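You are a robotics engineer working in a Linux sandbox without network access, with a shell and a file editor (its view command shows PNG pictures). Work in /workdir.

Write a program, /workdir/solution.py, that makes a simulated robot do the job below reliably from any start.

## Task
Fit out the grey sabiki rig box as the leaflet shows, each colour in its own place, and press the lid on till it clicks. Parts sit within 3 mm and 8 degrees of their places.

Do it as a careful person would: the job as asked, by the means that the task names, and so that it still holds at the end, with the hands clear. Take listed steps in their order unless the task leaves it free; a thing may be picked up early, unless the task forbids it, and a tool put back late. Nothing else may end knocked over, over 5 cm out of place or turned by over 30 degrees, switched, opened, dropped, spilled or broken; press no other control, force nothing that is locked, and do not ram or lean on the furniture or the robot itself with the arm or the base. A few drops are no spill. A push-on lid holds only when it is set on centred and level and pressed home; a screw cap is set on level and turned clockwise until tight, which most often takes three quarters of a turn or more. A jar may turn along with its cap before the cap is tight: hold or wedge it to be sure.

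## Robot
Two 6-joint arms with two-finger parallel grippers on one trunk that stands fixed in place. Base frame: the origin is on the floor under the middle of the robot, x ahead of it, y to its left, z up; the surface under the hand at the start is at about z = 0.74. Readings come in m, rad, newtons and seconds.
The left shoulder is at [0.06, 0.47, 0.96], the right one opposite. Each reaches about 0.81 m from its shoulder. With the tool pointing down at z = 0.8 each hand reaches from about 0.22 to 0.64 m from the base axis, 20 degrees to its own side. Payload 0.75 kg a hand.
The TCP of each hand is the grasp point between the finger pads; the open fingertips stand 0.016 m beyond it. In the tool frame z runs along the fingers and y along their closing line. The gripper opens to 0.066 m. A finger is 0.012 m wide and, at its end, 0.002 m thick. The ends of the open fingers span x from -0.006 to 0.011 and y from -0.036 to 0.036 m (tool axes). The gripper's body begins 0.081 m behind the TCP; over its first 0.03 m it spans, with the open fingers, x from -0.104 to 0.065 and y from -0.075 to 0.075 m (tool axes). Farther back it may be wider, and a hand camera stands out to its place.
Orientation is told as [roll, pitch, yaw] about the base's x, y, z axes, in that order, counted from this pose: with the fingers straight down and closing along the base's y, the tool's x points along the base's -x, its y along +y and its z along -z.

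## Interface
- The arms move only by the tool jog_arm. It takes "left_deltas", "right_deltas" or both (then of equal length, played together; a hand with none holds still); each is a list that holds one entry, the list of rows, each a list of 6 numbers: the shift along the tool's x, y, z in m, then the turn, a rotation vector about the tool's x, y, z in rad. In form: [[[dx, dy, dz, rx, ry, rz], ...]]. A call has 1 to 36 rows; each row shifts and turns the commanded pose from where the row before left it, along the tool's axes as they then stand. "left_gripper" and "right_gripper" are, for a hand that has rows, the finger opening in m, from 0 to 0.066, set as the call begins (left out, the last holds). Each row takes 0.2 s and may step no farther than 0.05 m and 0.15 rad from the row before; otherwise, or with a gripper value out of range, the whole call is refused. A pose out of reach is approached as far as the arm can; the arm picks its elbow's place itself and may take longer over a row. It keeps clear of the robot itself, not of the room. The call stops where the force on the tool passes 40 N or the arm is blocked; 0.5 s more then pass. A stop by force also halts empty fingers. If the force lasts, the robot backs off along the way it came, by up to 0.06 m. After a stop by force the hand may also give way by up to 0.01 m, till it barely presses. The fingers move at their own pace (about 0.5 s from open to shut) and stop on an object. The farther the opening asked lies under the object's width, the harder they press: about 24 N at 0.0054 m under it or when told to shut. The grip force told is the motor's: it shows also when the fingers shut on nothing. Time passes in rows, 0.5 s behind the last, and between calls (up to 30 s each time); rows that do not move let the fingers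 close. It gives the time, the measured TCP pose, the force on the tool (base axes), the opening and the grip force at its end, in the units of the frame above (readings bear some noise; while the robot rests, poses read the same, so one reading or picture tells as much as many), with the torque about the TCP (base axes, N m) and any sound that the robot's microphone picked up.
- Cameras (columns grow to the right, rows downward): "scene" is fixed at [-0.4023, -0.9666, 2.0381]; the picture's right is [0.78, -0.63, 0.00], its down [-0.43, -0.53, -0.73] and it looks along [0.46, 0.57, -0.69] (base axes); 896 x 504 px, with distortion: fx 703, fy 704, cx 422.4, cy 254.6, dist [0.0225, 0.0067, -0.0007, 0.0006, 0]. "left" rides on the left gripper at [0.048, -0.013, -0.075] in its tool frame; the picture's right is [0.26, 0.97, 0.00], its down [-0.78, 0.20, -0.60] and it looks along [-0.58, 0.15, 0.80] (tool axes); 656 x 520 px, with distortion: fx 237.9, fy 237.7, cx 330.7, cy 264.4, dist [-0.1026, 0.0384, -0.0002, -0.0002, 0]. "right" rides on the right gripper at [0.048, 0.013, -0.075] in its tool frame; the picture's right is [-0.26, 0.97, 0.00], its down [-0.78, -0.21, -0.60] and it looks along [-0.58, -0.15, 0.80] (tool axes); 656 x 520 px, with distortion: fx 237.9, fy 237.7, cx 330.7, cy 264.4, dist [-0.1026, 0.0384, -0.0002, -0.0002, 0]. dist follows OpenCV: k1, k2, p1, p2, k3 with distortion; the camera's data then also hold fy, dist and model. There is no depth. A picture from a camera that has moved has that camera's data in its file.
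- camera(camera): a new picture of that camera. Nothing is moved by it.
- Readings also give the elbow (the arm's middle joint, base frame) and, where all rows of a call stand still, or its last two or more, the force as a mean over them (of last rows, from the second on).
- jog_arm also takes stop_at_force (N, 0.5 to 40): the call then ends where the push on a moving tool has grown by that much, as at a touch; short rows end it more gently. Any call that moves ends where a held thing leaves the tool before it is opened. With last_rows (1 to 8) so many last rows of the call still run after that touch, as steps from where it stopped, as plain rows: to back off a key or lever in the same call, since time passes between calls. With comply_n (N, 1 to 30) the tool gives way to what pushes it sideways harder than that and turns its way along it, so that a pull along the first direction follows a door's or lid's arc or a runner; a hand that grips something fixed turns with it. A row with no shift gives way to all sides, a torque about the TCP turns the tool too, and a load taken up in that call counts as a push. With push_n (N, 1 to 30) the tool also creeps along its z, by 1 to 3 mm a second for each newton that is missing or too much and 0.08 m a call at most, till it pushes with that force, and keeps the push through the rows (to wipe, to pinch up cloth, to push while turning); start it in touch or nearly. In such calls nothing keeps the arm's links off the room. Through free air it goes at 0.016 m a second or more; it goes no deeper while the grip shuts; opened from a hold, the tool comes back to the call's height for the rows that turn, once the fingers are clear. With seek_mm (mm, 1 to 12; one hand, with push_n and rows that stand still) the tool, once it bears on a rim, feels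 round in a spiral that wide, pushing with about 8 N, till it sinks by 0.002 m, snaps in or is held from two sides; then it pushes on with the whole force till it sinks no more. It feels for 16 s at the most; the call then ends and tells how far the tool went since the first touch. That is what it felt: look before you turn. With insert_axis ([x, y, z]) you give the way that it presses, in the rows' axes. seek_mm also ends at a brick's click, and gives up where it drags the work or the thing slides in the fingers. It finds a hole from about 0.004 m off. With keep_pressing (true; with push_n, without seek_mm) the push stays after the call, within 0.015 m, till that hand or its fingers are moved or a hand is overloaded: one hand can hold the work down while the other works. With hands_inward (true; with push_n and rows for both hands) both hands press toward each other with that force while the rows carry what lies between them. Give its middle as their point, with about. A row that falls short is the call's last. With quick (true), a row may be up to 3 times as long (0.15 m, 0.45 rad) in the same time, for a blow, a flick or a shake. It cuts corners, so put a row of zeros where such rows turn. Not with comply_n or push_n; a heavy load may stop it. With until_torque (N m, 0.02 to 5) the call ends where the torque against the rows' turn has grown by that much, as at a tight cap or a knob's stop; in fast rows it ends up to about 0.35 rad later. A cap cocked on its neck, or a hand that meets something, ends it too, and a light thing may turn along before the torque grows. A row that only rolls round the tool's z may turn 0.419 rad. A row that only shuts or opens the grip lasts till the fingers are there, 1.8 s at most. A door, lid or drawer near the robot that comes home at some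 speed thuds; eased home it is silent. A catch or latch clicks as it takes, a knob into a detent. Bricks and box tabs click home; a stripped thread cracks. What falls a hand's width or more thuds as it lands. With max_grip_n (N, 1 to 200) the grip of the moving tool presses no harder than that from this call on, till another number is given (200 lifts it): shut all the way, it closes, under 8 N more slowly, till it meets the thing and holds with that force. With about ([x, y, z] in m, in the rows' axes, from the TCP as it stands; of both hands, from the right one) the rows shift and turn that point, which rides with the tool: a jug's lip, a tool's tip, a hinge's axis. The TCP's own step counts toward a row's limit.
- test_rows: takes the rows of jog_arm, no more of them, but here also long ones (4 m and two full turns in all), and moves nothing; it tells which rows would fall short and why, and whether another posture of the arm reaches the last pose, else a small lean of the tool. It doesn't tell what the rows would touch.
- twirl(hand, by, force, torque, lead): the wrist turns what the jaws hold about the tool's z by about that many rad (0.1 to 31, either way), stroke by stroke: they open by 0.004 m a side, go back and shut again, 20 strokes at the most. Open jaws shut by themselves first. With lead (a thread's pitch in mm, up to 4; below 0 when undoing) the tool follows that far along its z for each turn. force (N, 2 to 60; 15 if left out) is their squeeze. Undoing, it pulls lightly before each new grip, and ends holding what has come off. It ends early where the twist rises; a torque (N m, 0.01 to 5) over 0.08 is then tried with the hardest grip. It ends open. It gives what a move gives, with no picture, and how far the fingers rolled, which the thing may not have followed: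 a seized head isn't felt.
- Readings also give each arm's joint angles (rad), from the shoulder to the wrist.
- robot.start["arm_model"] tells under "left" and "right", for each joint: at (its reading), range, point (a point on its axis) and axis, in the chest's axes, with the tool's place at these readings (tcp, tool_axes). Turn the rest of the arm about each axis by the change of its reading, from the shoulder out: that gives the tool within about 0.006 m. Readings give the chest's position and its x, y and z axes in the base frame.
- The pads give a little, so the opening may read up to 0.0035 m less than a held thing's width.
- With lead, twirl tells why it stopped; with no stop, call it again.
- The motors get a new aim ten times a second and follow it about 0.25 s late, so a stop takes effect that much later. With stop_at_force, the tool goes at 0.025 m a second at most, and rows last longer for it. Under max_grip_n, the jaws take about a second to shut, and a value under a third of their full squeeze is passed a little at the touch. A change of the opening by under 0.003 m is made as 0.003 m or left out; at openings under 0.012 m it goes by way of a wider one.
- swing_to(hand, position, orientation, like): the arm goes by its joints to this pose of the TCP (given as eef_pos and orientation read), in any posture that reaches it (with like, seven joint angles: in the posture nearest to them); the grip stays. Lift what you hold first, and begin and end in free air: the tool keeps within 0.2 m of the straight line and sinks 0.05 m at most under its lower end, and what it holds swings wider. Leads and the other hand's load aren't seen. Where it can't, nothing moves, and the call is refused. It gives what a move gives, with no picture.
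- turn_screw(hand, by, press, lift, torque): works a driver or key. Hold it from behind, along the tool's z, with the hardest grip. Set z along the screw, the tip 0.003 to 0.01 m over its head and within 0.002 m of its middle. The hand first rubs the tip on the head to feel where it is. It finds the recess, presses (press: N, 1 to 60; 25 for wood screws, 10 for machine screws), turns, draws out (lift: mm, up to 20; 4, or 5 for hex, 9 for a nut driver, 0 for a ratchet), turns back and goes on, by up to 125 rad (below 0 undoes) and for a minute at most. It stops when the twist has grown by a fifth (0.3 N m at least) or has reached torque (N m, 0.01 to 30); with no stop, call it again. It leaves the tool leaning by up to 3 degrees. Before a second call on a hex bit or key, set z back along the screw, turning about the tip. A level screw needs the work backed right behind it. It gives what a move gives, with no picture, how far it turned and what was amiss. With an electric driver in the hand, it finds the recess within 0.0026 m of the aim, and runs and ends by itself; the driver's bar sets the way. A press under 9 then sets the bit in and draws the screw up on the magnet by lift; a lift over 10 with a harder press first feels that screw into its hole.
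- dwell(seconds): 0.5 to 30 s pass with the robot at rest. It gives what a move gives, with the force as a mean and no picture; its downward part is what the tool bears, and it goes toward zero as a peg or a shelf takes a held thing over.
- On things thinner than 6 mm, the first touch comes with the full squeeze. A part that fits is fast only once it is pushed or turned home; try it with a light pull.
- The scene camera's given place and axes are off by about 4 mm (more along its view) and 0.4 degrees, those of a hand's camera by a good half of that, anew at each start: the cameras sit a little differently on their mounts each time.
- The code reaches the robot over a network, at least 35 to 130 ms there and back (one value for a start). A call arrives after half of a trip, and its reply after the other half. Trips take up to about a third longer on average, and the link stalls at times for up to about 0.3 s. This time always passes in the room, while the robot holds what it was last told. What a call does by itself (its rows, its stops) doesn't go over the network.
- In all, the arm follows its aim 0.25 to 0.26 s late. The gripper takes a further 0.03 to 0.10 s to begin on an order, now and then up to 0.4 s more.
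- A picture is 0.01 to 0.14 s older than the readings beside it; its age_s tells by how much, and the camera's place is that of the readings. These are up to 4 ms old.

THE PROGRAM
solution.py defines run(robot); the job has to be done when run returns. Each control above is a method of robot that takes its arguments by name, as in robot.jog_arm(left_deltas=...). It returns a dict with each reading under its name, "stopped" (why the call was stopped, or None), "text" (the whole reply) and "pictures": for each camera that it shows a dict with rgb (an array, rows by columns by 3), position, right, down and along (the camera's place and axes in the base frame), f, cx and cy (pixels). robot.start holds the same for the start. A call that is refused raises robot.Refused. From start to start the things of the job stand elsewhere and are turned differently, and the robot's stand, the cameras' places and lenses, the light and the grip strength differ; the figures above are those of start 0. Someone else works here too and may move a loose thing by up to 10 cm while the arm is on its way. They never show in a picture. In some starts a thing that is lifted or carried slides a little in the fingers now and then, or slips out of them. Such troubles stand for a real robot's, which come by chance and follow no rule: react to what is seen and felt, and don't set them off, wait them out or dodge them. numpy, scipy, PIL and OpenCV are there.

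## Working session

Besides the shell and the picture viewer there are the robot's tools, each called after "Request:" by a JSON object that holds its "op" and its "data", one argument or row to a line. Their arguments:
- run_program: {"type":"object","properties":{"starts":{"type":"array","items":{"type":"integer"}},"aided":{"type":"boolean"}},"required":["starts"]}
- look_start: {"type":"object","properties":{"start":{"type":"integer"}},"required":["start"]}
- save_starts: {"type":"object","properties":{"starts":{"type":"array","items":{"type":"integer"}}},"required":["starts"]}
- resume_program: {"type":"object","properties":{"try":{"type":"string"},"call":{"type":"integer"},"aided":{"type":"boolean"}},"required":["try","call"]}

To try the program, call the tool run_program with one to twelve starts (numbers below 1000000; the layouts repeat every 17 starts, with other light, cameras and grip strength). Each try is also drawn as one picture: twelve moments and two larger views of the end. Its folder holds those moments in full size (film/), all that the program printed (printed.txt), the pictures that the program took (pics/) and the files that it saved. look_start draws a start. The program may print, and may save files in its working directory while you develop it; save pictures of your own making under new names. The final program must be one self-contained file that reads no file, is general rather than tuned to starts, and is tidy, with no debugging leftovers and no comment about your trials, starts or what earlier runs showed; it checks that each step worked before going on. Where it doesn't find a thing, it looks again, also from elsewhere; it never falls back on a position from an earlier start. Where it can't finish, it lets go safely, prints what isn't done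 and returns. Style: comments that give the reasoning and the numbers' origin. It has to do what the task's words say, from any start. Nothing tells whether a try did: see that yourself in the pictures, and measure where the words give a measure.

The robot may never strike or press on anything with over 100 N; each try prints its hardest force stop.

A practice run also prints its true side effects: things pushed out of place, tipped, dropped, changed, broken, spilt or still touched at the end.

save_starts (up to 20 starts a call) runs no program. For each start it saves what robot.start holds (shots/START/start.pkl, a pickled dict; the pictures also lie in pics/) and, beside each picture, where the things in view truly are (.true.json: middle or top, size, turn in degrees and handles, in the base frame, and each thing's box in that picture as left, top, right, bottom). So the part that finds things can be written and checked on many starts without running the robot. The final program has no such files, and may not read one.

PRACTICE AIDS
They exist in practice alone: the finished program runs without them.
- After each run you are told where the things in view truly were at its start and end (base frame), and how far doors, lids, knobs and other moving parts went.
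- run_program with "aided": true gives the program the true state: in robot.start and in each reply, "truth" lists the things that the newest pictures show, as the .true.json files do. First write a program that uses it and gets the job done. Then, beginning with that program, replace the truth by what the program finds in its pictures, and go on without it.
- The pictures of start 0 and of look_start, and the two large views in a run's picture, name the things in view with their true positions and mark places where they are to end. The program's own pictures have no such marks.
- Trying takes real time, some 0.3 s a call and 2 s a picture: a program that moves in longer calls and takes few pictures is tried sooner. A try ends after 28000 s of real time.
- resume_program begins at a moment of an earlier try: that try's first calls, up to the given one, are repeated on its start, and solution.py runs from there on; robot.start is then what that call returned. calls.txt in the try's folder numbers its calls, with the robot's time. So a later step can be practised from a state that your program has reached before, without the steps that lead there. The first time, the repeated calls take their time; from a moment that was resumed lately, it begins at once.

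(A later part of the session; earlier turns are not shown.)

Request:
{"op": "run_program", "data": {
  "starts": [153,154,155,156,157,158,159,160,161,162,163,164]
}}

```text
start 153: the program ran to its end; ended at 955 s after 371 calls; force stops 0; side effects: none; picture: runs/020_start153/film.png
truly, at the start (base frame, m): sinker rack middle [0.323, 0.031, 0.773], turned 87.0 degrees; thinnest pencil sinker middle [0.325, 0.19, 0.783], turned -90.0 degrees; thin pencil sinker middle [0.325, 0.27, 0.783], turned -90.0 degrees; thick pencil sinker middle [0.325, 0.15, 0.783], turned -90.0 degrees; thickest pencil sinker middle [0.325, 0.23, 0.783], turned -90.0 degrees; long divider middle [0.56, -0.29, 0.774], turned -90.0 degrees; short divider middle [0.34, -0.06, 0.775], turned -90.0 degrees; short divider middle [0.34, -0.105, 0.775], turned -90.0 degrees; green bead tube middle [0.562, -0.157, 0.781], turned 79.0 degrees; pink bead tube middle [0.343, -0.268, 0.781], turned -171.0 degrees; snap carton middle [0.64, -0.294, 0.754], turned 102.0 degrees; red rig winder middle [0.465, 0.179, 0.784], turned 0.0 degrees; orange rig winder middle [0.465, 0.281, 0.784], turned 0.0 degrees; yellow rig winder middle [0.465, 0.111, 0.784], turned 0.0 degrees; green rig winder middle [0.465, 0.247, 0.784], turned 0.0 degrees; teal rig winder middle [0.465, 0.315, 0.784], turned 0.0 degrees
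truly, at the end (base frame, m): sinker rack middle [0.448, 0.019, 0.777], turned -90.0 degrees; thinnest pencil sinker middle [0.448, 0.053, 0.792], turned -88.0 degrees; thin pencil sinker middle [0.448, 0.031, 0.792], turned -89.0 degrees; thick pencil sinker middle [0.448, 0.009, 0.792], turned -89.0 degrees; thickest pencil sinker middle [0.448, -0.013, 0.792], turned -90.0 degrees; long divider middle [0.469, -0.04, 0.778], turned -90.0 degrees; short divider middle [0.448, -0.033, 0.779], turned -90.0 degrees; short divider middle [0.448, -0.11, 0.779], turned -90.0 degrees; green bead tube middle [0.448, -0.056, 0.785], turned 108.0 degrees; pink bead tube middle [0.448, -0.089, 0.785], turned -154.0 degrees; snap carton middle [0.448, -0.13, 0.786], turned 89.0 degrees; red rig winder middle [0.5, 0.05, 0.789], turned -7.0 degrees; orange rig winder middle [0.5, 0.021, 0.789], turned -7.0 degrees; yellow rig winder middle [0.499, -0.01, 0.789], turned -1.0 degrees; green rig winder middle [0.5, -0.039, 0.789], turned 0.0 degrees; teal rig winder middle [0.497, -0.07, 0.788], turned -1.0 degrees
The box is fitted out and shut.

start 154: the program ran to its end; ended at 771 s after 306 calls; force stops 0; side effects: none; picture: runs/020_start154/film.png
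truly, at the start (base frame, m): sinker rack middle [0.34, 0.135, 0.773], turned -90.0 degrees; thinnest pencil sinker middle [0.325, 0.29, 0.783], turned -90.0 degrees; thin pencil sinker middle [0.325, 0.37, 0.783], turned -90.0 degrees; thick pencil sinker middle [0.325, 0.25, 0.783], turned -90.0 degrees; thickest pencil sinker middle [0.325, 0.33, 0.783], turned -90.0 degrees; long divider middle [0.56, -0.19, 0.774], turned -90.0 degrees; short divider middle [0.34, 0.04, 0.775], turned -90.0 degrees; short divider middle [0.34, -0.005, 0.775], turned -90.0 degrees; green bead tube middle [0.318, -0.162, 0.781], turned -38.0 degrees; pink bead tube middle [0.372, -0.164, 0.781], turned -87.0 degrees; snap carton middle [0.567, -0.044, 0.782], turned -113.0 degrees; red rig winder middle [0.465, 0.279, 0.784], turned 0.0 degrees; orange rig winder middle [0.465, 0.381, 0.784], turned 0.0 degrees; yellow rig winder middle [0.465, 0.211, 0.784], turned 0.0 degrees; green rig winder middle [0.465, 0.347, 0.784], turned 0.0 degrees; teal rig winder middle [0.465, 0.415, 0.784], turned 0.0 degrees
truly, at the end (base frame, m): sinker rack middle [0.447, 0.119, 0.777], turned -90.0 degrees; thinnest pencil sinker middle [0.447, 0.154, 0.792], turned -91.0 degrees; thin pencil sinker middle [0.447, 0.132, 0.792], turned -90.0 degrees; thick pencil sinker middle [0.447, 0.11, 0.792], turned -90.0 degrees; thickest pencil sinker middle [0.447, 0.088, 0.792], turned -90.0 degrees; long divider middle [0.468, 0.061, 0.778], turned -90.0 degrees; short divider middle [0.447, 0.066, 0.779], turned -90.0 degrees; short divider middle [0.447, -0.01, 0.779], turned -90.0 degrees; green bead tube middle [0.448, 0.045, 0.785], turned 155.0 degrees; pink bead tube middle [0.447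, 0.012, 0.785], turned 155.0 degrees; snap carton middle [0.448, -0.03, 0.786], turned -90.0 degrees; red rig winder middle [0.497, 0.151, 0.789], turned -1.0 degrees; orange rig winder middle [0.498, 0.121, 0.789], turned -180.0 degrees; yellow rig winder middle [0.498, 0.091, 0.789], turned -180.0 degrees; green rig winder middle [0.498, 0.061, 0.788], turned -1.0 degrees; teal rig winder middle [0.498, 0.031, 0.789], turned -180.0 degrees
The box is fitted out and shut.

start 155: the program ran to its end; ended at 831 s after 324 calls; force stops 0; side effects: none; picture: runs/020_start155/film.png
truly, at the start (base frame, m): sinker rack middle [0.328, 0.04, 0.773], turned -24.0 degrees; thinnest pencil sinker middle [0.325, 0.24, 0.783], turned -90.0 degrees; thin pencil sinker middle [0.325, 0.32, 0.783], turned -90.0 degrees; thick pencil sinker middle [0.325, 0.2, 0.783], turned -90.0 degrees; thickest pencil sinker middle [0.325, 0.28, 0.783], turned -90.0 degrees; long divider middle [0.56, -0.24, 0.774], turned -90.0 degrees; short divider middle [0.34, -0.01, 0.775], turned -90.0 degrees; short divider middle [0.34, -0.055, 0.775], turned -90.0 degrees; green bead tube middle [0.32, -0.171, 0.781], turned 0.0 degrees; pink bead tube middle [0.573, 0.06, 0.781], turned 85.0 degrees; snap carton middle [0.368, -0.157, 0.782], turned 12.0 degrees; red rig winder middle [0.465, 0.229, 0.784], turned 0.0 degrees; orange rig winder middle [0.465, 0.331, 0.784], turned 0.0 degrees; yellow rig winder middle [0.465, 0.161, 0.784], turned 0.0 degrees; green rig winder middle [0.465, 0.297, 0.784], turned 0.0 degrees; teal rig winder middle [0.465, 0.365, 0.784], turned 0.0 degrees
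truly, at the end (base frame, m): sinker rack middle [0.448, 0.068, 0.777], turned -90.0 degrees; thinnest pencil sinker middle [0.448, 0.103, 0.792], turned -92.0 degrees; thin pencil sinker middle [0.448, 0.081, 0.792], turned -89.0 degrees; thick pencil sinker middle [0.448, 0.059, 0.792], turned -89.0 degrees; thickest pencil sinker middle [0.449, 0.037, 0.792], turned -89.0 degrees; long divider middle [0.469, 0.011, 0.778], turned -90.0 degrees; short divider middle [0.449, 0.016, 0.779], turned -90.0 degrees; short divider middle [0.449, -0.061, 0.779], turned -90.0 degrees; green bead tube middle [0.449, -0.005, 0.785], turned -149.0 degrees; pink bead tube middle [0.449, -0.039, 0.785], turned 69.0 degrees; snap carton middle [0.449, -0.079, 0.786], turned 90.0 degrees; red rig winder middle [0.499, 0.101, 0.789], turned -1.0 degrees; orange rig winder middle [0.499, 0.07, 0.789], turned 0.0 degrees; yellow rig winder middle [0.5, 0.041, 0.788], turned -1.0 degrees; green rig winder middle [0.5, 0.011, 0.789], turned 0.0 degrees; teal rig winder middle [0.5, -0.019, 0.789], turned 0.0 degrees
The box is fitted out and shut.

start 156: the program ran to its end; ended at 922 s after 347 calls; force stops 0; side effects: none; picture: runs/020_start156/film.png
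truly, at the start (base frame, m): sinker rack middle [0.318, 0.052, 0.773], turned 171.0 degrees; thinnest pencil sinker middle [0.325, 0.24, 0.783], turned -90.0 degrees; thin pencil sinker middle [0.325, 0.32, 0.783], turned -90.0 degrees; thick pencil sinker middle [0.325, 0.2, 0.783], turned -90.0 degrees; thickest pencil sinker middle [0.325, 0.28, 0.783], turned -90.0 degrees; long divider middle [0.56, -0.24, 0.774], turned -90.0 degrees; short divider middle [0.34, -0.01, 0.775], turned -90.0 degrees; short divider middle [0.34, -0.055, 0.775], turned -90.0 degrees; green bead tube middle [0.615, -0.215, 0.751], turned 71.0 degrees; pink bead tube middle [0.388, -0.086, 0.781], turned 53.0 degrees; snap carton middle [0.33, -0.114, 0.782], turned -69.0 degrees; red rig winder middle [0.465, 0.229, 0.784], turned 0.0 degrees; orange rig winder middle [0.465, 0.331, 0.784], turned 0.0 degrees; yellow rig winder middle [0.465, 0.161, 0.784], turned 0.0 degrees; green rig winder middle [0.465, 0.297, 0.784], turned 0.0 degrees; teal rig winder middle [0.465, 0.365, 0.784], turned 0.0 degrees
truly, at the end (base frame, m): sinker rack middle [0.448, 0.068, 0.777], turned -90.0 degrees; thinnest pencil sinker middle [0.448, 0.103, 0.792], turned -90.0 degrees; thin pencil sinker middle [0.448, 0.08, 0.792], turned -88.0 degrees; thick pencil sinker middle [0.447, 0.059, 0.792], turned -90.0 degrees; thickest pencil sinker middle [0.447, 0.037, 0.792], turned -89.0 degrees; long divider middle [0.468, 0.011, 0.778], turned -90.0 degrees; short divider middle [0.448, 0.015, 0.779], turned -90.0 degrees; short divider middle [0.448, -0.06, 0.779], turned -90.0 degrees; green bead tube middle [0.448, -0.006, 0.785], turned -19.0 degrees; pink bead tube middle [0.448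, -0.039, 0.785], turned 67.0 degrees; snap carton middle [0.447, -0.08, 0.786], turned -89.0 degrees; red rig winder middle [0.497, 0.1, 0.789], turned 0.0 degrees; orange rig winder middle [0.498, 0.07, 0.789], turned 0.0 degrees; yellow rig winder middle [0.499, 0.04, 0.789], turned -179.0 degrees; green rig winder middle [0.499, 0.01, 0.789], turned -179.0 degrees; teal rig winder middle [0.499, -0.02, 0.789], turned 0.0 degrees
green bead tube: it does not go in as it is held
The box is fitted out and shut.

start 157: the program ran to its end; ended at 982 s after 373 calls; force stops 0; side effects: none; picture: runs/020_start157/film.png
truly, at the start (base frame, m): sinker rack middle [0.327, 0.063, 0.773], turned -177.0 degrees; thinnest pencil sinker middle [0.325, 0.24, 0.783], turned -90.0 degrees; thin pencil sinker middle [0.325, 0.32, 0.783], turned -90.0 degrees; thick pencil sinker middle [0.325, 0.2, 0.783], turned -90.0 degrees; thickest pencil sinker middle [0.325, 0.28, 0.783], turned -90.0 degrees; long divider middle [0.56, -0.24, 0.774], turned -90.0 degrees; short divider middle [0.34, -0.01, 0.775], turned -90.0 degrees; short divider middle [0.34, -0.055, 0.775], turned -90.0 degrees; green bead tube middle [0.611, -0.258, 0.763], turned -140.0 degrees; pink bead tube middle [0.61, -0.077, 0.751], turned -72.0 degrees; snap carton middle [0.316, -0.241, 0.782], turned -24.0 degrees; red rig winder middle [0.465, 0.229, 0.784], turned 0.0 degrees; orange rig winder middle [0.465, 0.331, 0.784], turned 0.0 degrees; yellow rig winder middle [0.465, 0.161, 0.784], turned 0.0 degrees; green rig winder middle [0.465, 0.297, 0.784], turned 0.0 degrees; teal rig winder middle [0.465, 0.365, 0.784], turned 0.0 degrees
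truly, at the end (base frame, m): sinker rack middle [0.447, 0.068, 0.777], turned -90.0 degrees; thinnest pencil sinker middle [0.447, 0.103, 0.792], turned -92.0 degrees; thin pencil sinker middle [0.447, 0.08, 0.792], turned -90.0 degrees; thick pencil sinker middle [0.447, 0.059, 0.792], turned -88.0 degrees; thickest pencil sinker middle [0.447, 0.037, 0.792], turned -73.0 degrees; long divider middle [0.468, 0.01, 0.778], turned -90.0 degrees; short divider middle [0.447, 0.017, 0.779], turned -90.0 degrees; short divider middle [0.448, -0.061, 0.779], turned -90.0 degrees; green bead tube middle [0.448, -0.006, 0.785], turned -112.0 degrees; pink bead tube middle [0.447, -0.039, 0.785], turned -28.0 degrees; snap carton middle [0.447, -0.08, 0.786], turned -90.0 degrees; red rig winder middle [0.5, 0.1, 0.789], turned 180.0 degrees; orange rig winder middle [0.5, 0.07, 0.789], turned 180.0 degrees; yellow rig winder middle [0.497, 0.04, 0.789], turned -180.0 degrees; green rig winder middle [0.499, 0.01, 0.789], turned -180.0 degrees; teal rig winder middle [0.499, -0.019, 0.789], turned 0.0 degrees
16 mm sinker: it slipped out of the fingers
pink bead tube: a finger came down on something
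The box is fitted out and shut.

start 158: the program ran to its end; ended at 765 s after 296 calls; force stops 0; side effects: none; picture: runs/020_start158/film.png
truly, at the start (base frame, m): sinker rack middle [0.34, 0.085, 0.773], turned -90.0 degrees; thinnest pencil sinker middle [0.325, 0.24, 0.783], turned -90.0 degrees; thin pencil sinker middle [0.325, 0.32, 0.783], turned -90.0 degrees; thick pencil sinker middle [0.325, 0.2, 0.783], turned -90.0 degrees; thickest pencil sinker middle [0.325, 0.28, 0.783], turned -90.0 degrees; long divider middle [0.56, -0.24, 0.774], turned -90.0 degrees; short divider middle [0.34, -0.01, 0.775], turned -90.0 degrees; short divider middle [0.34, -0.055, 0.775], turned -90.0 degrees; green bead tube middle [0.58, -0.009, 0.781], turned -176.0 degrees; pink bead tube middle [0.392, -0.046, 0.781], turned -4.0 degrees; snap carton middle [0.353, -0.179, 0.782], turned -116.0 degrees; red rig winder middle [0.465, 0.229, 0.784], turned 0.0 degrees; orange rig winder middle [0.465, 0.331, 0.784], turned 0.0 degrees; yellow rig winder middle [0.465, 0.161, 0.784], turned 0.0 degrees; green rig winder middle [0.465, 0.297, 0.784], turned 0.0 degrees; teal rig winder middle [0.465, 0.365, 0.784], turned 0.0 degrees
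truly, at the end (base frame, m): sinker rack middle [0.447, 0.069, 0.777], turned -90.0 degrees; thinnest pencil sinker middle [0.448, 0.103, 0.792], turned -91.0 degrees; thin pencil sinker middle [0.447, 0.082, 0.792], turned -91.0 degrees; thick pencil sinker middle [0.447, 0.06, 0.792], turned -90.0 degrees; thickest pencil sinker middle [0.447, 0.038, 0.792], turned -91.0 degrees; long divider middle [0.468, 0.011, 0.778], turned -90.0 degrees; short divider middle [0.447, 0.016, 0.779], turned -90.0 degrees; short divider middle [0.447, -0.06, 0.779], turned -90.0 degrees; green bead tube middle [0.448, -0.005, 0.785], turned -140.0 degrees; pink bead tube middle [0.448, -0.038, 0.785], turned 10.0 degrees; snap carton middle [0.447, -0.079, 0.786], turned -90.0 degrees; red rig winder middle [0.5, 0.101, 0.789], turned -180.0 degrees; orange rig winder middle [0.498, 0.071, 0.789], turned 180.0 degrees; yellow rig winder middle [0.499, 0.041, 0.789], turned -180.0 degrees; green rig winder middle [0.498, 0.011, 0.789], turned 180.0 degrees; teal rig winder middle [0.499, -0.019, 0.789], turned 0.0 degrees
The box is fitted out and shut.

start 159: the program ran to its end; ended at 792 s after 311 calls; force stops 0; side effects: none; picture: runs/020_start159/film.png
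truly, at the start (base frame, m): sinker rack middle [0.351, 0.075, 0.773], turned -95.0 degrees; thinnest pencil sinker middle [0.325, 0.24, 0.783], turned -90.0 degrees; thin pencil sinker middle [0.325, 0.32, 0.783], turned -90.0 degrees; thick pencil sinker middle [0.325, 0.2, 0.783], turned -90.0 degrees; thickest pencil sinker middle [0.325, 0.28, 0.783], turned -90.0 degrees; long divider middle [0.56, -0.24, 0.774], turned -90.0 degrees; short divider middle [0.34, -0.01, 0.775], turned -90.0 degrees; short divider middle [0.34, -0.055, 0.775], turned -90.0 degrees; green bead tube middle [0.606, -0.225, 0.763], turned 88.0 degrees; pink bead tube middle [0.358, -0.081, 0.781], turned 178.0 degrees; snap carton middle [0.368, -0.203, 0.782], turned -64.0 degrees; red rig winder middle [0.465, 0.229, 0.784], turned 0.0 degrees; orange rig winder middle [0.465, 0.331, 0.784], turned 0.0 degrees; yellow rig winder middle [0.465, 0.161, 0.784], turned 0.0 degrees; green rig winder middle [0.465, 0.297, 0.784], turned 0.0 degrees; teal rig winder middle [0.465, 0.365, 0.784], turned 0.0 degrees
truly, at the end (base frame, m): sinker rack middle [0.447, 0.068, 0.777], turned -90.0 degrees; thinnest pencil sinker middle [0.447, 0.103, 0.792], turned -91.0 degrees; thin pencil sinker middle [0.447, 0.081, 0.792], turned -91.0 degrees; thick pencil sinker middle [0.448, 0.059, 0.792], turned -88.0 degrees; thickest pencil sinker middle [0.447, 0.037, 0.792], turned -90.0 degrees; long divider middle [0.468, 0.011, 0.778], turned -90.0 degrees; short divider middle [0.447, 0.017, 0.779], turned -90.0 degrees; short divider middle [0.447, -0.061, 0.779], turned -90.0 degrees; green bead tube middle [0.447, -0.006, 0.785], turned 101.0 degrees; pink bead tube middle [0.447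, -0.039, 0.785], turned -168.0 degrees; snap carton middle [0.447, -0.08, 0.786], turned -90.0 degrees; red rig winder middle [0.498, 0.1, 0.789], turned -179.0 degrees; orange rig winder middle [0.498, 0.071, 0.789], turned -180.0 degrees; yellow rig winder middle [0.5, 0.04, 0.789], turned -180.0 degrees; green rig winder middle [0.499, 0.01, 0.789], turned -180.0 degrees; teal rig winder middle [0.5, -0.02, 0.789], turned 0.0 degrees
The box is fitted out and shut.

start 160: the program ran to its end; ended at 1245 s after 424 calls; force stops 0; side effects: none; picture: runs/020_start160/film.png
truly, at the start (base frame, m): sinker rack middle [0.388, 0.02, 0.773], turned 92.0 degrees; thinnest pencil sinker middle [0.325, 0.24, 0.783], turned -90.0 degrees; thin pencil sinker middle [0.325, 0.32, 0.783], turned -90.0 degrees; thick pencil sinker middle [0.325, 0.2, 0.783], turned -90.0 degrees; thickest pencil sinker middle [0.325, 0.28, 0.783], turned -90.0 degrees; long divider middle [0.56, -0.24, 0.774], turned -90.0 degrees; short divider middle [0.34, -0.01, 0.775], turned -90.0 degrees; short divider middle [0.34, -0.055, 0.775], turned -90.0 degrees; green bead tube middle [0.317, -0.097, 0.781], turned -87.0 degrees; pink bead tube middle [0.357, -0.115, 0.781], turned -143.0 degrees; snap carton middle [0.351, -0.248, 0.782], turned -155.0 degrees; red rig winder middle [0.465, 0.229, 0.784], turned 0.0 degrees; orange rig winder middle [0.465, 0.331, 0.784], turned 0.0 degrees; yellow rig winder middle [0.465, 0.161, 0.784], turned 0.0 degrees; green rig winder middle [0.465, 0.297, 0.784], turned 0.0 degrees; teal rig winder middle [0.465, 0.365, 0.784], turned 0.0 degrees
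truly, at the end (base frame, m): sinker rack middle [0.448, 0.068, 0.777], turned -90.0 degrees; thinnest pencil sinker middle [0.448, 0.103, 0.792], turned -96.0 degrees; thin pencil sinker middle [0.448, 0.081, 0.792], turned -92.0 degrees; thick pencil sinker middle [0.448, 0.059, 0.792], turned -91.0 degrees; thickest pencil sinker middle [0.448, 0.037, 0.792], turned -90.0 degrees; long divider middle [0.468, 0.011, 0.778], turned -90.0 degrees; short divider middle [0.448, 0.016, 0.779], turned -90.0 degrees; short divider middle [0.448, -0.061, 0.779], turned -90.0 degrees; green bead tube middle [0.317, -0.096, 0.781], turned -87.0 degrees; pink bead tube middle [0.448, -0.038, 0.785], turned -128.0 degrees; snap carton middle [0.448, -0.08, 0.786], turned -90.0 degrees; red rig winder middle [0.465, 0.23, 0.785], turned -180.0 degrees; orange rig winder middle [0.465, 0.332, 0.785], turned -180.0 degrees; yellow rig winder middle [0.465, 0.162, 0.785], turned -180.0 degrees; green rig winder middle [0.465, 0.298, 0.785], turned -180.0 degrees; teal rig winder middle [0.465, 0.366, 0.785], turned -180.0 degrees
green bead tube: it is never where it was last seen
green bead tube: it is never where it was last seen
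green bead tube: it is never where it was last seen
green bead tube: it is never where it was last seen
green bead tube: it is never where it was last seen
Not done: green bead tube, purple winder, blue winder, teal winder, green winder, yellow winder, orange winder, red winder, lid

start 161: the program ran to its end; ended at 811 s after 323 calls; force stops 0; side effects: none; picture: runs/020_start161/film.png
truly, at the start (base frame, m): sinker rack middle [0.34, 0.135, 0.773], turned -90.0 degrees; thinnest pencil sinker middle [0.325, 0.29, 0.783], turned -90.0 degrees; thin pencil sinker middle [0.325, 0.37, 0.783], turned -90.0 degrees; thick pencil sinker middle [0.325, 0.25, 0.783], turned -90.0 degrees; thickest pencil sinker middle [0.325, 0.33, 0.783], turned -90.0 degrees; long divider middle [0.56, -0.19, 0.774], turned -90.0 degrees; short divider middle [0.34, 0.04, 0.775], turned -90.0 degrees; short divider middle [0.34, -0.005, 0.775], turned -90.0 degrees; green bead tube middle [0.324, -0.128, 0.781], turned 10.0 degrees; pink bead tube middle [0.564, 0.101, 0.781], turned 34.0 degrees; snap carton middle [0.331, -0.083, 0.782], turned -105.0 degrees; red rig winder middle [0.465, 0.279, 0.784], turned 0.0 degrees; orange rig winder middle [0.465, 0.381, 0.784], turned 0.0 degrees; yellow rig winder middle [0.465, 0.211, 0.784], turned 0.0 degrees; green rig winder middle [0.465, 0.347, 0.784], turned 0.0 degrees; teal rig winder middle [0.465, 0.415, 0.784], turned 0.0 degrees
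truly, at the end (base frame, m): sinker rack middle [0.447, 0.118, 0.777], turned -90.0 degrees; thinnest pencil sinker middle [0.448, 0.153, 0.792], turned -94.0 degrees; thin pencil sinker middle [0.447, 0.131, 0.792], turned -94.0 degrees; thick pencil sinker middle [0.447, 0.109, 0.792], turned -92.0 degrees; thickest pencil sinker middle [0.447, 0.087, 0.792], turned -90.0 degrees; long divider middle [0.468, 0.061, 0.778], turned -90.0 degrees; short divider middle [0.448, 0.066, 0.779], turned -90.0 degrees; short divider middle [0.448, -0.01, 0.779], turned -90.0 degrees; green bead tube middle [0.448, 0.044, 0.785], turned -4.0 degrees; pink bead tube middle [0.448, 0.011, 0.785], turned 6.0 degrees; snap carton middle [0.448, -0.03, 0.786], turned 90.0 degrees; red rig winder middle [0.497, 0.15, 0.789], turned 0.0 degrees; orange rig winder middle [0.498, 0.12, 0.789], turned -180.0 degrees; yellow rig winder middle [0.498, 0.091, 0.789], turned -180.0 degrees; green rig winder middle [0.497, 0.061, 0.789], turned 180.0 degrees; teal rig winder middle [0.498, 0.03, 0.789], turned -180.0 degrees
The box is fitted out and shut.

start 162: the program ran to its end; ended at 850 s after 326 calls; force stops 0; side effects: none; picture: runs/020_start162/film.png
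truly, at the start (base frame, m): sinker rack middle [0.38, 0.062, 0.773], turned -78.0 degrees; thinnest pencil sinker middle [0.325, 0.24, 0.783], turned -90.0 degrees; thin pencil sinker middle [0.325, 0.32, 0.783], turned -90.0 degrees; thick pencil sinker middle [0.325, 0.2, 0.783], turned -90.0 degrees; thickest pencil sinker middle [0.325, 0.28, 0.783], turned -90.0 degrees; long divider middle [0.56, -0.24, 0.774], turned -90.0 degrees; short divider middle [0.34, -0.01, 0.775], turned -90.0 degrees; short divider middle [0.34, -0.055, 0.775], turned -90.0 degrees; green bead tube middle [0.35, -0.153, 0.781], turned 69.0 degrees; pink bead tube middle [0.376, -0.22, 0.781], turned 177.0 degrees; snap carton middle [0.385, -0.03, 0.782], turned -2.0 degrees; red rig winder middle [0.465, 0.229, 0.784], turned 0.0 degrees; orange rig winder middle [0.465, 0.331, 0.784], turned 0.0 degrees; yellow rig winder middle [0.465, 0.161, 0.784], turned 0.0 degrees; green rig winder middle [0.465, 0.297, 0.784], turned 0.0 degrees; teal rig winder middle [0.465, 0.365, 0.784], turned 0.0 degrees
truly, at the end (base frame, m): sinker rack middle [0.448, 0.069, 0.777], turned -90.0 degrees; thinnest pencil sinker middle [0.448, 0.104, 0.792], turned -92.0 degrees; thin pencil sinker middle [0.448, 0.082, 0.792], turned -90.0 degrees; thick pencil sinker middle [0.448, 0.06, 0.792], turned -89.0 degrees; thickest pencil sinker middle [0.448, 0.038, 0.792], turned -90.0 degrees; long divider middle [0.469, 0.011, 0.778], turned -90.0 degrees; short divider middle [0.448, 0.017, 0.779], turned -90.0 degrees; short divider middle [0.448, -0.06, 0.779], turned -90.0 degrees; green bead tube middle [0.448, -0.004, 0.785], turned -83.0 degrees; pink bead tube middle [0.449, -0.037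, 0.785], turned -177.0 degrees; snap carton middle [0.449, -0.078, 0.786], turned 90.0 degrees; red rig winder middle [0.499, 0.101, 0.789], turned -180.0 degrees; orange rig winder middle [0.498, 0.071, 0.789], turned -180.0 degrees; yellow rig winder middle [0.5, 0.041, 0.789], turned -180.0 degrees; green rig winder middle [0.5, 0.011, 0.789], turned -180.0 degrees; teal rig winder middle [0.501, -0.019, 0.789], turned -1.0 degrees
The box is fitted out and shut.

start 163: the program ran to its end; ended at 831 s after 324 calls; force stops 0; side effects: none; picture: runs/020_start163/film.png
truly, at the start (base frame, m): sinker rack middle [0.322, 0.134, 0.773], turned 46.0 degrees; thinnest pencil sinker middle [0.325, 0.29, 0.783], turned -90.0 degrees; thin pencil sinker middle [0.325, 0.37, 0.783], turned -90.0 degrees; thick pencil sinker middle [0.325, 0.25, 0.783], turned -90.0 degrees; thickest pencil sinker middle [0.325, 0.33, 0.783], turned -90.0 degrees; long divider middle [0.56, -0.19, 0.774], turned -90.0 degrees; short divider middle [0.34, 0.04, 0.775], turned -90.0 degrees; short divider middle [0.34, -0.005, 0.775], turned -90.0 degrees; green bead tube middle [0.602, -0.208, 0.763], turned 2.0 degrees; pink bead tube middle [0.395, 0.009, 0.781], turned 103.0 degrees; snap carton middle [0.343, -0.116, 0.782], turned 159.0 degrees; red rig winder middle [0.465, 0.279, 0.784], turned 0.0 degrees; orange rig winder middle [0.465, 0.381, 0.784], turned 0.0 degrees; yellow rig winder middle [0.465, 0.211, 0.784], turned 0.0 degrees; green rig winder middle [0.465, 0.347, 0.784], turned 0.0 degrees; teal rig winder middle [0.465, 0.415, 0.784], turned 0.0 degrees
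truly, at the end (base frame, m): sinker rack middle [0.448, 0.118, 0.777], turned -90.0 degrees; thinnest pencil sinker middle [0.448, 0.153, 0.792], turned -91.0 degrees; thin pencil sinker middle [0.447, 0.131, 0.792], turned -90.0 degrees; thick pencil sinker middle [0.447, 0.109, 0.792], turned -89.0 degrees; thickest pencil sinker middle [0.447, 0.087, 0.792], turned -88.0 degrees; long divider middle [0.468, 0.061, 0.778], turned -90.0 degrees; short divider middle [0.448, 0.067, 0.779], turned -90.0 degrees; short divider middle [0.448, -0.01, 0.779], turned -90.0 degrees; green bead tube middle [0.448, 0.045, 0.785], turned -12.0 degrees; pink bead tube middle [0.448, 0.012, 0.785], turned 112.0 degrees; snap carton middle [0.447, -0.03, 0.786], turned 90.0 degrees; red rig winder middle [0.499, 0.15, 0.789], turned 180.0 degrees; orange rig winder middle [0.499, 0.121, 0.789], turned 180.0 degrees; yellow rig winder middle [0.499, 0.09, 0.789], turned -180.0 degrees; green rig winder middle [0.498, 0.06, 0.789], turned 0.0 degrees; teal rig winder middle [0.499, 0.03, 0.789], turned -180.0 degrees
lid: it slipped out of the fingers
lid: it slipped out of the fingers
The box is fitted out and shut.

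start 164: the program ran to its end; ended at 754 s after 302 calls; force stops 0; side effects: none; picture: runs/020_start164/film.png
truly, at the start (base frame, m): sinker rack middle [0.319, 0.053, 0.773], turned 6.0 degrees; thinnest pencil sinker middle [0.325, 0.24, 0.783], turned -90.0 degrees; thin pencil sinker middle [0.325, 0.32, 0.783], turned -90.0 degrees; thick pencil sinker middle [0.325, 0.2, 0.783], turned -90.0 degrees; thickest pencil sinker middle [0.325, 0.28, 0.783], turned -90.0 degrees; long divider middle [0.56, -0.24, 0.774], turned -90.0 degrees; short divider middle [0.34, -0.01, 0.775], turned -90.0 degrees; short divider middle [0.34, -0.055, 0.775], turned -90.0 degrees; green bead tube middle [0.335, -0.19, 0.781], turned -90.0 degrees; pink bead tube middle [0.352, -0.087, 0.781], turned -23.0 degrees; snap carton middle [0.352, -0.253, 0.782], turned -58.0 degrees; red rig winder middle [0.465, 0.229, 0.784], turned 0.0 degrees; orange rig winder middle [0.465, 0.331, 0.784], turned 0.0 degrees; yellow rig winder middle [0.465, 0.161, 0.784], turned 0.0 degrees; green rig winder middle [0.465, 0.297, 0.784], turned 0.0 degrees; teal rig winder middle [0.465, 0.365, 0.784], turned 0.0 degrees
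truly, at the end (base frame, m): sinker rack middle [0.447, 0.069, 0.777], turned -90.0 degrees; thinnest pencil sinker middle [0.448, 0.103, 0.792], turned -90.0 degrees; thin pencil sinker middle [0.447, 0.082, 0.792], turned -90.0 degrees; thick pencil sinker middle [0.447, 0.06, 0.792], turned -90.0 degrees; thickest pencil sinker middle [0.447, 0.038, 0.792], turned -89.0 degrees; long divider middle [0.468, 0.011, 0.778], turned -90.0 degrees; short divider middle [0.448, 0.016, 0.779], turned -90.0 degrees; short divider middle [0.448, -0.06, 0.779], turned -90.0 degrees; green bead tube middle [0.448, -0.005, 0.785], turned 105.0 degrees; pink bead tube middle [0.448, -0.038, 0.785], turned -8.0 degrees; snap carton middle [0.447, -0.079, 0.786], turned -89.0 degrees; red rig winder middle [0.497, 0.101, 0.789], turned -180.0 degrees; orange rig winder middle [0.497, 0.071, 0.788], turned -1.0 degrees; yellow rig winder middle [0.499, 0.041, 0.789], turned -180.0 degrees; green rig winder middle [0.5, 0.011, 0.789], turned 180.0 degrees; teal rig winder middle [0.501, -0.019, 0.789], turned 0.0 degrees
The box is fitted out and shut.
```

```bash
cd /workdir && cat dev/lg.sh; grep -n "green bead" runs/020_start160/log.txt | cut -c1-220 | head -70
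```

```text
#!/bin/bash
# lg.sh run start from to [pattern]
awk -v a=$3 -v b=$4 '$1+0>=a && $1+0<=b && $1 ~ /^[0-9]+$/' /workdir/runs/$1_start$2/log.txt | grep -E "${5:-.}" | cut -c1-230 | sed -E 's/  */ /g; s/np\.(int|float)64//g; s/^ ?([0-9]+) [0-9.]+ /\1 /; s/-0\.0/0/g; s/\b0\.0\b/0/g; s/\[ /[/g'
23:  17   47.1    search green bead tube 1.22 [-163.1 -106.8   23.2] z[-0.  0.  1.] x[1.   0.02 0.  ] (0.3, 0.1)
345: 183  465.9  pick green bead tube ('right', 3458, 22.2, 0)
349: 185  471.2    see green bead tube False 0.27/104 0.28/104 moved (0.0 0.0 0.0 | 0.0 0.0 0.0) at [-163.1 -106.8   23.2] (0.3, 0.1)
359: 191  482.9    search green bead tube 1.07 [-162.9 -107.2   23.2] z[-0.  0.  1.] x[ 1.   -0.01  0.  ] (0.3, 0.1)
360: 191  482.9    search green bead tube 1.13 [-162.9 -106.8   23.2] z[ 0.01 -0.01  1.  ] x[ 1.    0.   -0.01] (0.3, 0.1)
361: 191  482.9    search green bead tube 1.27 [-162.5 -106.9   23.2] z[-0.  0.  1.] x[1.   0.05 0.  ] (0.3, 0.1)
362: 191  482.9    examine green bead tube 0.50/1.14 [-162.9 -106.9   23.2] z[0.01 0.01 1.  ] x[ 1.    0.04 -0.01] (0.3, 0.1) hunch [-162.5 -106.9   23.2] z[-0.  0.  1.] x[1.   0.05 0.  ]
363: 191  482.9  pick green bead tube ('right', 3458, 22.2, 0)
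367: 193  496.3    see green bead tube False 0.25/104 0.25/105 moved (0.0 0.0 0.0 | 0.0 0.0 0.0) at [-162.9 -106.9   23.2] (0.3, 0.1)
377: 199  508.1    search green bead tube 1.08 [-162.9 -106.9   23.2] z[0. 0. 1.] x[ 1.   -0.01 -0.  ] (0.3, 0.1)
378: 199  508.1    search green bead tube 1.20 [-163.  -107.    23.2] z[ 0.01 -0.01  1.  ] x[ 1.   -0.   -0.01] (0.3, 0.1)
379: 199  508.1    search green bead tube 1.26 [-162.5 -107.    23.2] z[-0. -0.  1.] x[1.   0.04 0.  ] (0.3, 0.1)
380: 199  508.1    examine green bead tube 0.53/1.18 [-162.9 -106.9   23.3] z[0.01 0.   1.  ] x[ 1.    0.03 -0.01] (0.3, 0.1) hunch [-162.5 -107.    23.2] z[-0. -0.  1.] x[1.   0.04 0.  ]
381: 199  508.1  pick green bead tube ('right', 3458, 22.2, 0)
385: 201  522.4    see green bead tube False 0.26/105 0.26/105 moved (0.0 0.0 0.0 | 0.0 0.0 0.0) at [-162.9 -106.9   23.3] (0.3, 0.1)
395: 207  534.1    search green bead tube 1.09 [-163.2 -107.    23.2] z[ 0. -0.  1.] x[ 1.    0.02 -0.  ] (0.3, 0.1)
396: 207  534.1    search green bead tube 1.19 [-162.9 -106.9   23.2] z[ 0.01 -0.01  1.  ] x[ 1.    0.   -0.01] (0.3, 0.1)
397: 207  534.1    search green bead tube 1.28 [-162.5 -107.    23.2] z[-0.  0.  1.] x[1. 0. 0.] (0.3, 0.1)
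398: 207  534.1    examine green bead tube 0.53/1.17 [-162.9 -106.9   23.2] z[0.01 0.   1.  ] x[ 1.   -0.   -0.01] (0.3, 0.1) hunch [-162.5 -107.    23.2] z[-0.  0.  1.] x[1. 0. 0.]
399: 207  534.1  pick green bead tube ('right', 3458, 22.2, 0)
403: 209  547.6    see green bead tube False 0.26/104 0.26/104 moved (0.0 0.0 0.0 | 0.0 0.0 0.0) at [-162.9 -106.9   23.2] (0.3, 0.1)
413: 215  559.3    search green bead tube 1.07 [-162.6 -107.    23.2] z[0. 0. 1.] x[ 1.   -0.05 -0.  ] (0.3, 0.1)
414: 215  559.3    search green bead tube 1.21 [-162.9 -106.8   23.2] z[ 0.01 -0.01  1.  ] x[ 1.    0.   -0.01] (0.3, 0.1)
415: 215  559.3    search green bead tube 1.23 [-162.5 -106.8   23.2] z[-0.  0.  1.] x[ 1. -0.  0.] (0.3, 0.1)
416: 215  559.3    examine green bead tube 0.52/1.16 [-162.8 -106.8   23.2] z[0.01 0.   1.  ] x[ 1.   -0.03 -0.01] (0.3, 0.1) hunch [-162.5 -106.8   23.2] z[-0.  0.  1.] x[ 1. -0.  0.]
417: 215  559.3  pick green bead tube ('right', 3458, 22.2, 0)
421: 217  572.8    see green bead tube False 0.25/103 0.24/104 moved (0.0 0.0 0.0 | 0.0 0.0 0.0) at [-162.8 -106.8   23.2] (0.3, 0.1)
431: 223  584.4    search green bead tube 1.07 [-162.8 -107.    23.2] z[ 0. -0.  1.] x[ 1.    0.01 -0.  ] (0.3, 0.1)
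432: 223  584.4    search green bead tube 1.19 [-162.9 -106.8   23.2] z[ 0.01 -0.01  1.  ] x[ 1.   -0.05 -0.01] (0.3, 0.1)
433: 223  584.4    search green bead tube 1.24 [-162.5 -106.9   23.2] z[-0.  0.  1.] x[ 1. -0.  0.] (0.3, 0.1)
434: 223  584.4    examine green bead tube 0.50/1.15 [-162.9 -106.8   23.2] z[0.01 0.   1.  ] x[ 1.   -0.01 -0.01] (0.3, 0.1) hunch [-162.5 -106.9   23.2] z[-0.  0.  1.] x[ 1. -0.  0.]
435: 223  584.4  pick green bead tube ('right', 3458, 22.2, 0)
439: 225  598.1    see green bead tube False 0.24/103 0.24/105 moved (0.0 0.0 0.0 | 0.0 0.0 0.0) at [-162.9 -106.8   23.2] (0.3, 0.1)
449: 231  610.0    search green bead tube 1.07 [-162.7 -107.    23.2] z[ 0. -0.  1.] x[ 1.   -0.02 -0.  ] (0.3, 0.1)
450: 231  610.0    search green bead tube 1.16 [-163.  -106.7   23.2] z[ 0.01 -0.01  1.  ] x[ 1.   -0.01 -0.01] (0.3, 0.1)
451: 231  610.0    search green bead tube 1.24 [-162.5 -106.9   23.2] z[-0. -0.  1.] x[1.   0.04 0.  ] (0.3, 0.1)
452: 231  610.0    examine green bead tube 0.51/1.16 [-162.9 -106.8   23.2] z[0.01 0.   1.  ] x[ 1.    0.04 -0.01] (0.3, 0.1) hunch [-162.5 -106.9   23.2] z[-0. -0.  1.] x[1.   0.04 0.  ]
453: 231  610.0 PRINT green bead tube: it is never where it was last seen
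454: 231  610.0  pick green bead tube ('right', 4226, 22.2, 0)
458: 233  624.9    see green bead tube False 0.24/102 0.24/102 moved (0.0 0.0 0.0 | 0.0 0.0 0.0) at [-162.9 -106.8   23.2] (0.3, 0.1)
468: 239  637.6    search green bead tube 1.04 [-162.8 -106.9   23.2] z[0. 0. 1.] x[ 1.   -0.01 -0.  ] (0.3, 0.1)
469: 239  637.6    search green bead tube 1.17 [-162.9 -106.9   23.2] z[ 0.01 -0.01  1.  ] x[ 1.   -0.01 -0.01] (0.3, 0.1)
470: 239  637.6    search green bead tube 1.22 [-162.4 -106.7   23.2] z[0. 0. 1.] x[ 1.  0. -0.] (0.3, 0.1)
471: 239  637.6    examine green bead tube 0.49/1.14 [-162.9 -106.8   23.3] z[0.01 0.   1.  ] x[ 1.    0.02 -0.01] (0.3, 0.1) hunch [-162.4 -106.7   23.2] z[0. 0. 1.] x[ 1.  0. -0.]
472: 239  637.6  pick green bead tube ('right', 4226, 22.2, 0)
476: 241  651.9    see green bead tube False 0.27/101 0.27/103 moved (0.0 0.0 0.0 | 0.0 0.0 0.0) at [-162.9 -106.8   23.3] (0.3, 0.1)
486: 247  664.6    search green bead tube 1.07 [-162.6 -106.8   23.1] z[0. 0. 1.] x[ 1.   -0.04 -0.  ] (0.3, 0.1)
487: 247  664.6    search green bead tube 1.19 [-163.  -106.8   23.2] z[ 0.01 -0.01  1.  ] x[ 1.   -0.02 -0.01] (0.3, 0.1)
488: 247  664.6    search green bead tube 1.23 [-162.5 -106.9   23.2] z[-0. -0.  1.] x[ 1.   -0.01  0.  ] (0.3, 0.1)
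489: 247  664.6    examine green bead tube 0.49/1.13 [-162.9 -106.8   23.2] z[0.01 0.   1.  ] x[ 1.    0.01 -0.01] (0.3, 0.1) hunch [-162.5 -106.9   23.2] z[-0. -0.  1.] x[ 1.   -0.01  0.  ]
490: 247  664.6  pick green bead tube ('right', 4226, 22.2, 0)
494: 249  679.0    see green bead tube False 0.26/103 0.26/102 moved (0.0 0.0 0.0 | 0.0 0.0 0.0) at [-162.9 -106.8   23.2] (0.3, 0.1)
504: 255  691.7    search green bead tube 1.07 [-162.5 -106.7   23.2] z[0. 0. 1.] x[ 1. -0. -0.] (0.3, 0.1)
505: 255  691.7    search green bead tube 1.16 [-162.9 -106.8   23.2] z[ 0.01 -0.01  1.  ] x[ 1.   -0.   -0.01] (0.3, 0.1)
506: 255  691.7    search green bead tube 1.22 [-162.5 -106.9   23.2] z[ 0. -0.  1.] x[ 1. -0. -0.] (0.3, 0.1)
507: 255  691.7    examine green bead tube 0.50/1.13 [-162.9 -106.8   23.2] z[0.01 0.   1.  ] x[ 1.   -0.01 -0.01] (0.3, 0.1) hunch [-162.5 -106.9   23.2] z[ 0. -0.  1.] x[ 1. -0. -0.]
508: 255  691.7  pick green bead tube ('right', 4226, 22.2, 0)
512: 257  706.6    see green bead tube False 0.23/102 0.22/103 moved (0.0 0.0 0.0 | 0.0 0.0 0.0) at [-162.9 -106.8   23.2] (0.3, 0.1)
522: 263  719.2    search green bead tube 1.04 [-162.7 -106.8   23.2] z[0. 0. 1.] x[ 1.    0.02 -0.  ] (0.3, 0.1)
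523: 263  719.2    search green bead tube 1.19 [-162.9 -106.7   23.2] z[ 0.01 -0.01  1.  ] x[ 1.   -0.   -0.01] (0.3, 0.1)
524: 263  719.2    search green bead tube 1.21 [-162.4 -106.8   23.2] z[-0. -0.  1.] x[ 1. -0.  0.] (0.3, 0.1)
525: 263  719.2    examine green bead tube 0.50/1.15 [-162.9 -106.7   23.2] z[0.01 0.   1.  ] x[ 1.   -0.02 -0.01] (0.3, 0.1) hunch [-162.4 -106.8   23.2] z[-0. -0.  1.] x[ 1. -0.  0.]
526: 263  719.2  pick green bead tube ('right', 4226, 22.2, 0)
530: 265  733.0    see green bead tube False 0.23/102 0.22/102 moved (0.0 0.0 0.0 | 0.0 0.0 0.0) at [-162.9 -106.7   23.2] (0.3, 0.1)
540: 271  745.6    search green bead tube 1.03 [-162.9 -106.8   23.2] z[0. 0. 1.] x[ 1. -0. -0.] (0.3, 0.1)
541: 271  745.6    search green bead tube 1.13 [-162.9 -106.8   23.2] z[ 0.01 -0.01  1.  ] x[ 1.   -0.03 -0.01] (0.3, 0.1)
542: 271  745.6    search green bead tube 1.24 [-162.4 -106.8   23.2] z[-0. -0.  1.] x[1.   0.05 0.  ] (0.3, 0.1)
543: 271  745.6    examine green bead tube 0.51/1.16 [-162.9 -106.8   23.3] z[0.01 0.   1.  ] x[ 1.    0.03 -0.01] (0.3, 0.1) hunch [-162.4 -106.8   23.2] z[-0. -0.  1.] x[1.   0.05 0.  ]
544: 271  745.6  pick green bead tube ('right', 4226, 22.2, 0)
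548: 273  760.5    see green bead tube False 0.22/103 0.22/101 moved (0.0 0.0 0.0 | 0.0 0.0 0.0) at [-162.9 -106.8   23.3] (0.3, 0.1)
```

```bash
cd /workdir && python3 dev/show.py 020 160 185,187 1 2>&1 | tail -3; sed -n 345,352p runs/020_start160/log.txt | cut -c1-250
```

```text
 183  465.9  pick green bead tube ('right', 3458, 22.2, 0)
 184  471.2     land  r at [-159.1 -103.3   90.6] off (0.4 -0.3 0.5 | 0.2 -0.2 -0.1) lag [-1  1  6 -1  0  0] sag [ 2  5  7 -5  2  3] F [-0.2, 0.9, 1.3] gap 35.7
 184  471.2   travel r [-159. -103.   90.] z [-0.09 -0.1  -0.99] q [0.96 0.58 1.45 0.03 1.24 0.1 ]
 185  471.2    look r score 0.62  news (-0.1 0.3 0.3 | 0.0 -0.0 0.0) off (0.3 0.0 0.7 | 0.2 -0.2 -0.1)
 185  471.2    see green bead tube False 0.27/104 0.28/104 moved (0.0 0.0 0.0 | 0.0 0.0 0.0) at [-163.1 -106.8   23.2] (0.3, 0.1)
 186  475.8     land  r at [-141.1  -47.2  124.5] off (-0.1 0.3 -0.5 | -0.2 -0.0 -0.3) lag [ 1  7 -2 -3  7  6] sag [ 2  4  9 -5  0  3] F [0.9, 0.6, 1.5] gap 65.7
 186  475.8   travel r [-141.  -48.  125.] z [ 0.  0. -1.] q [1.   0.64 1.21 0.01 1.29 0.96]
 187  475.8    look r score 0.57  news (-0.1 0.2 -0.0 | 0.1 0.0 -0.1) off (-0.2 0.5 -0.6 | -0.1 0.0 -0.3)
```

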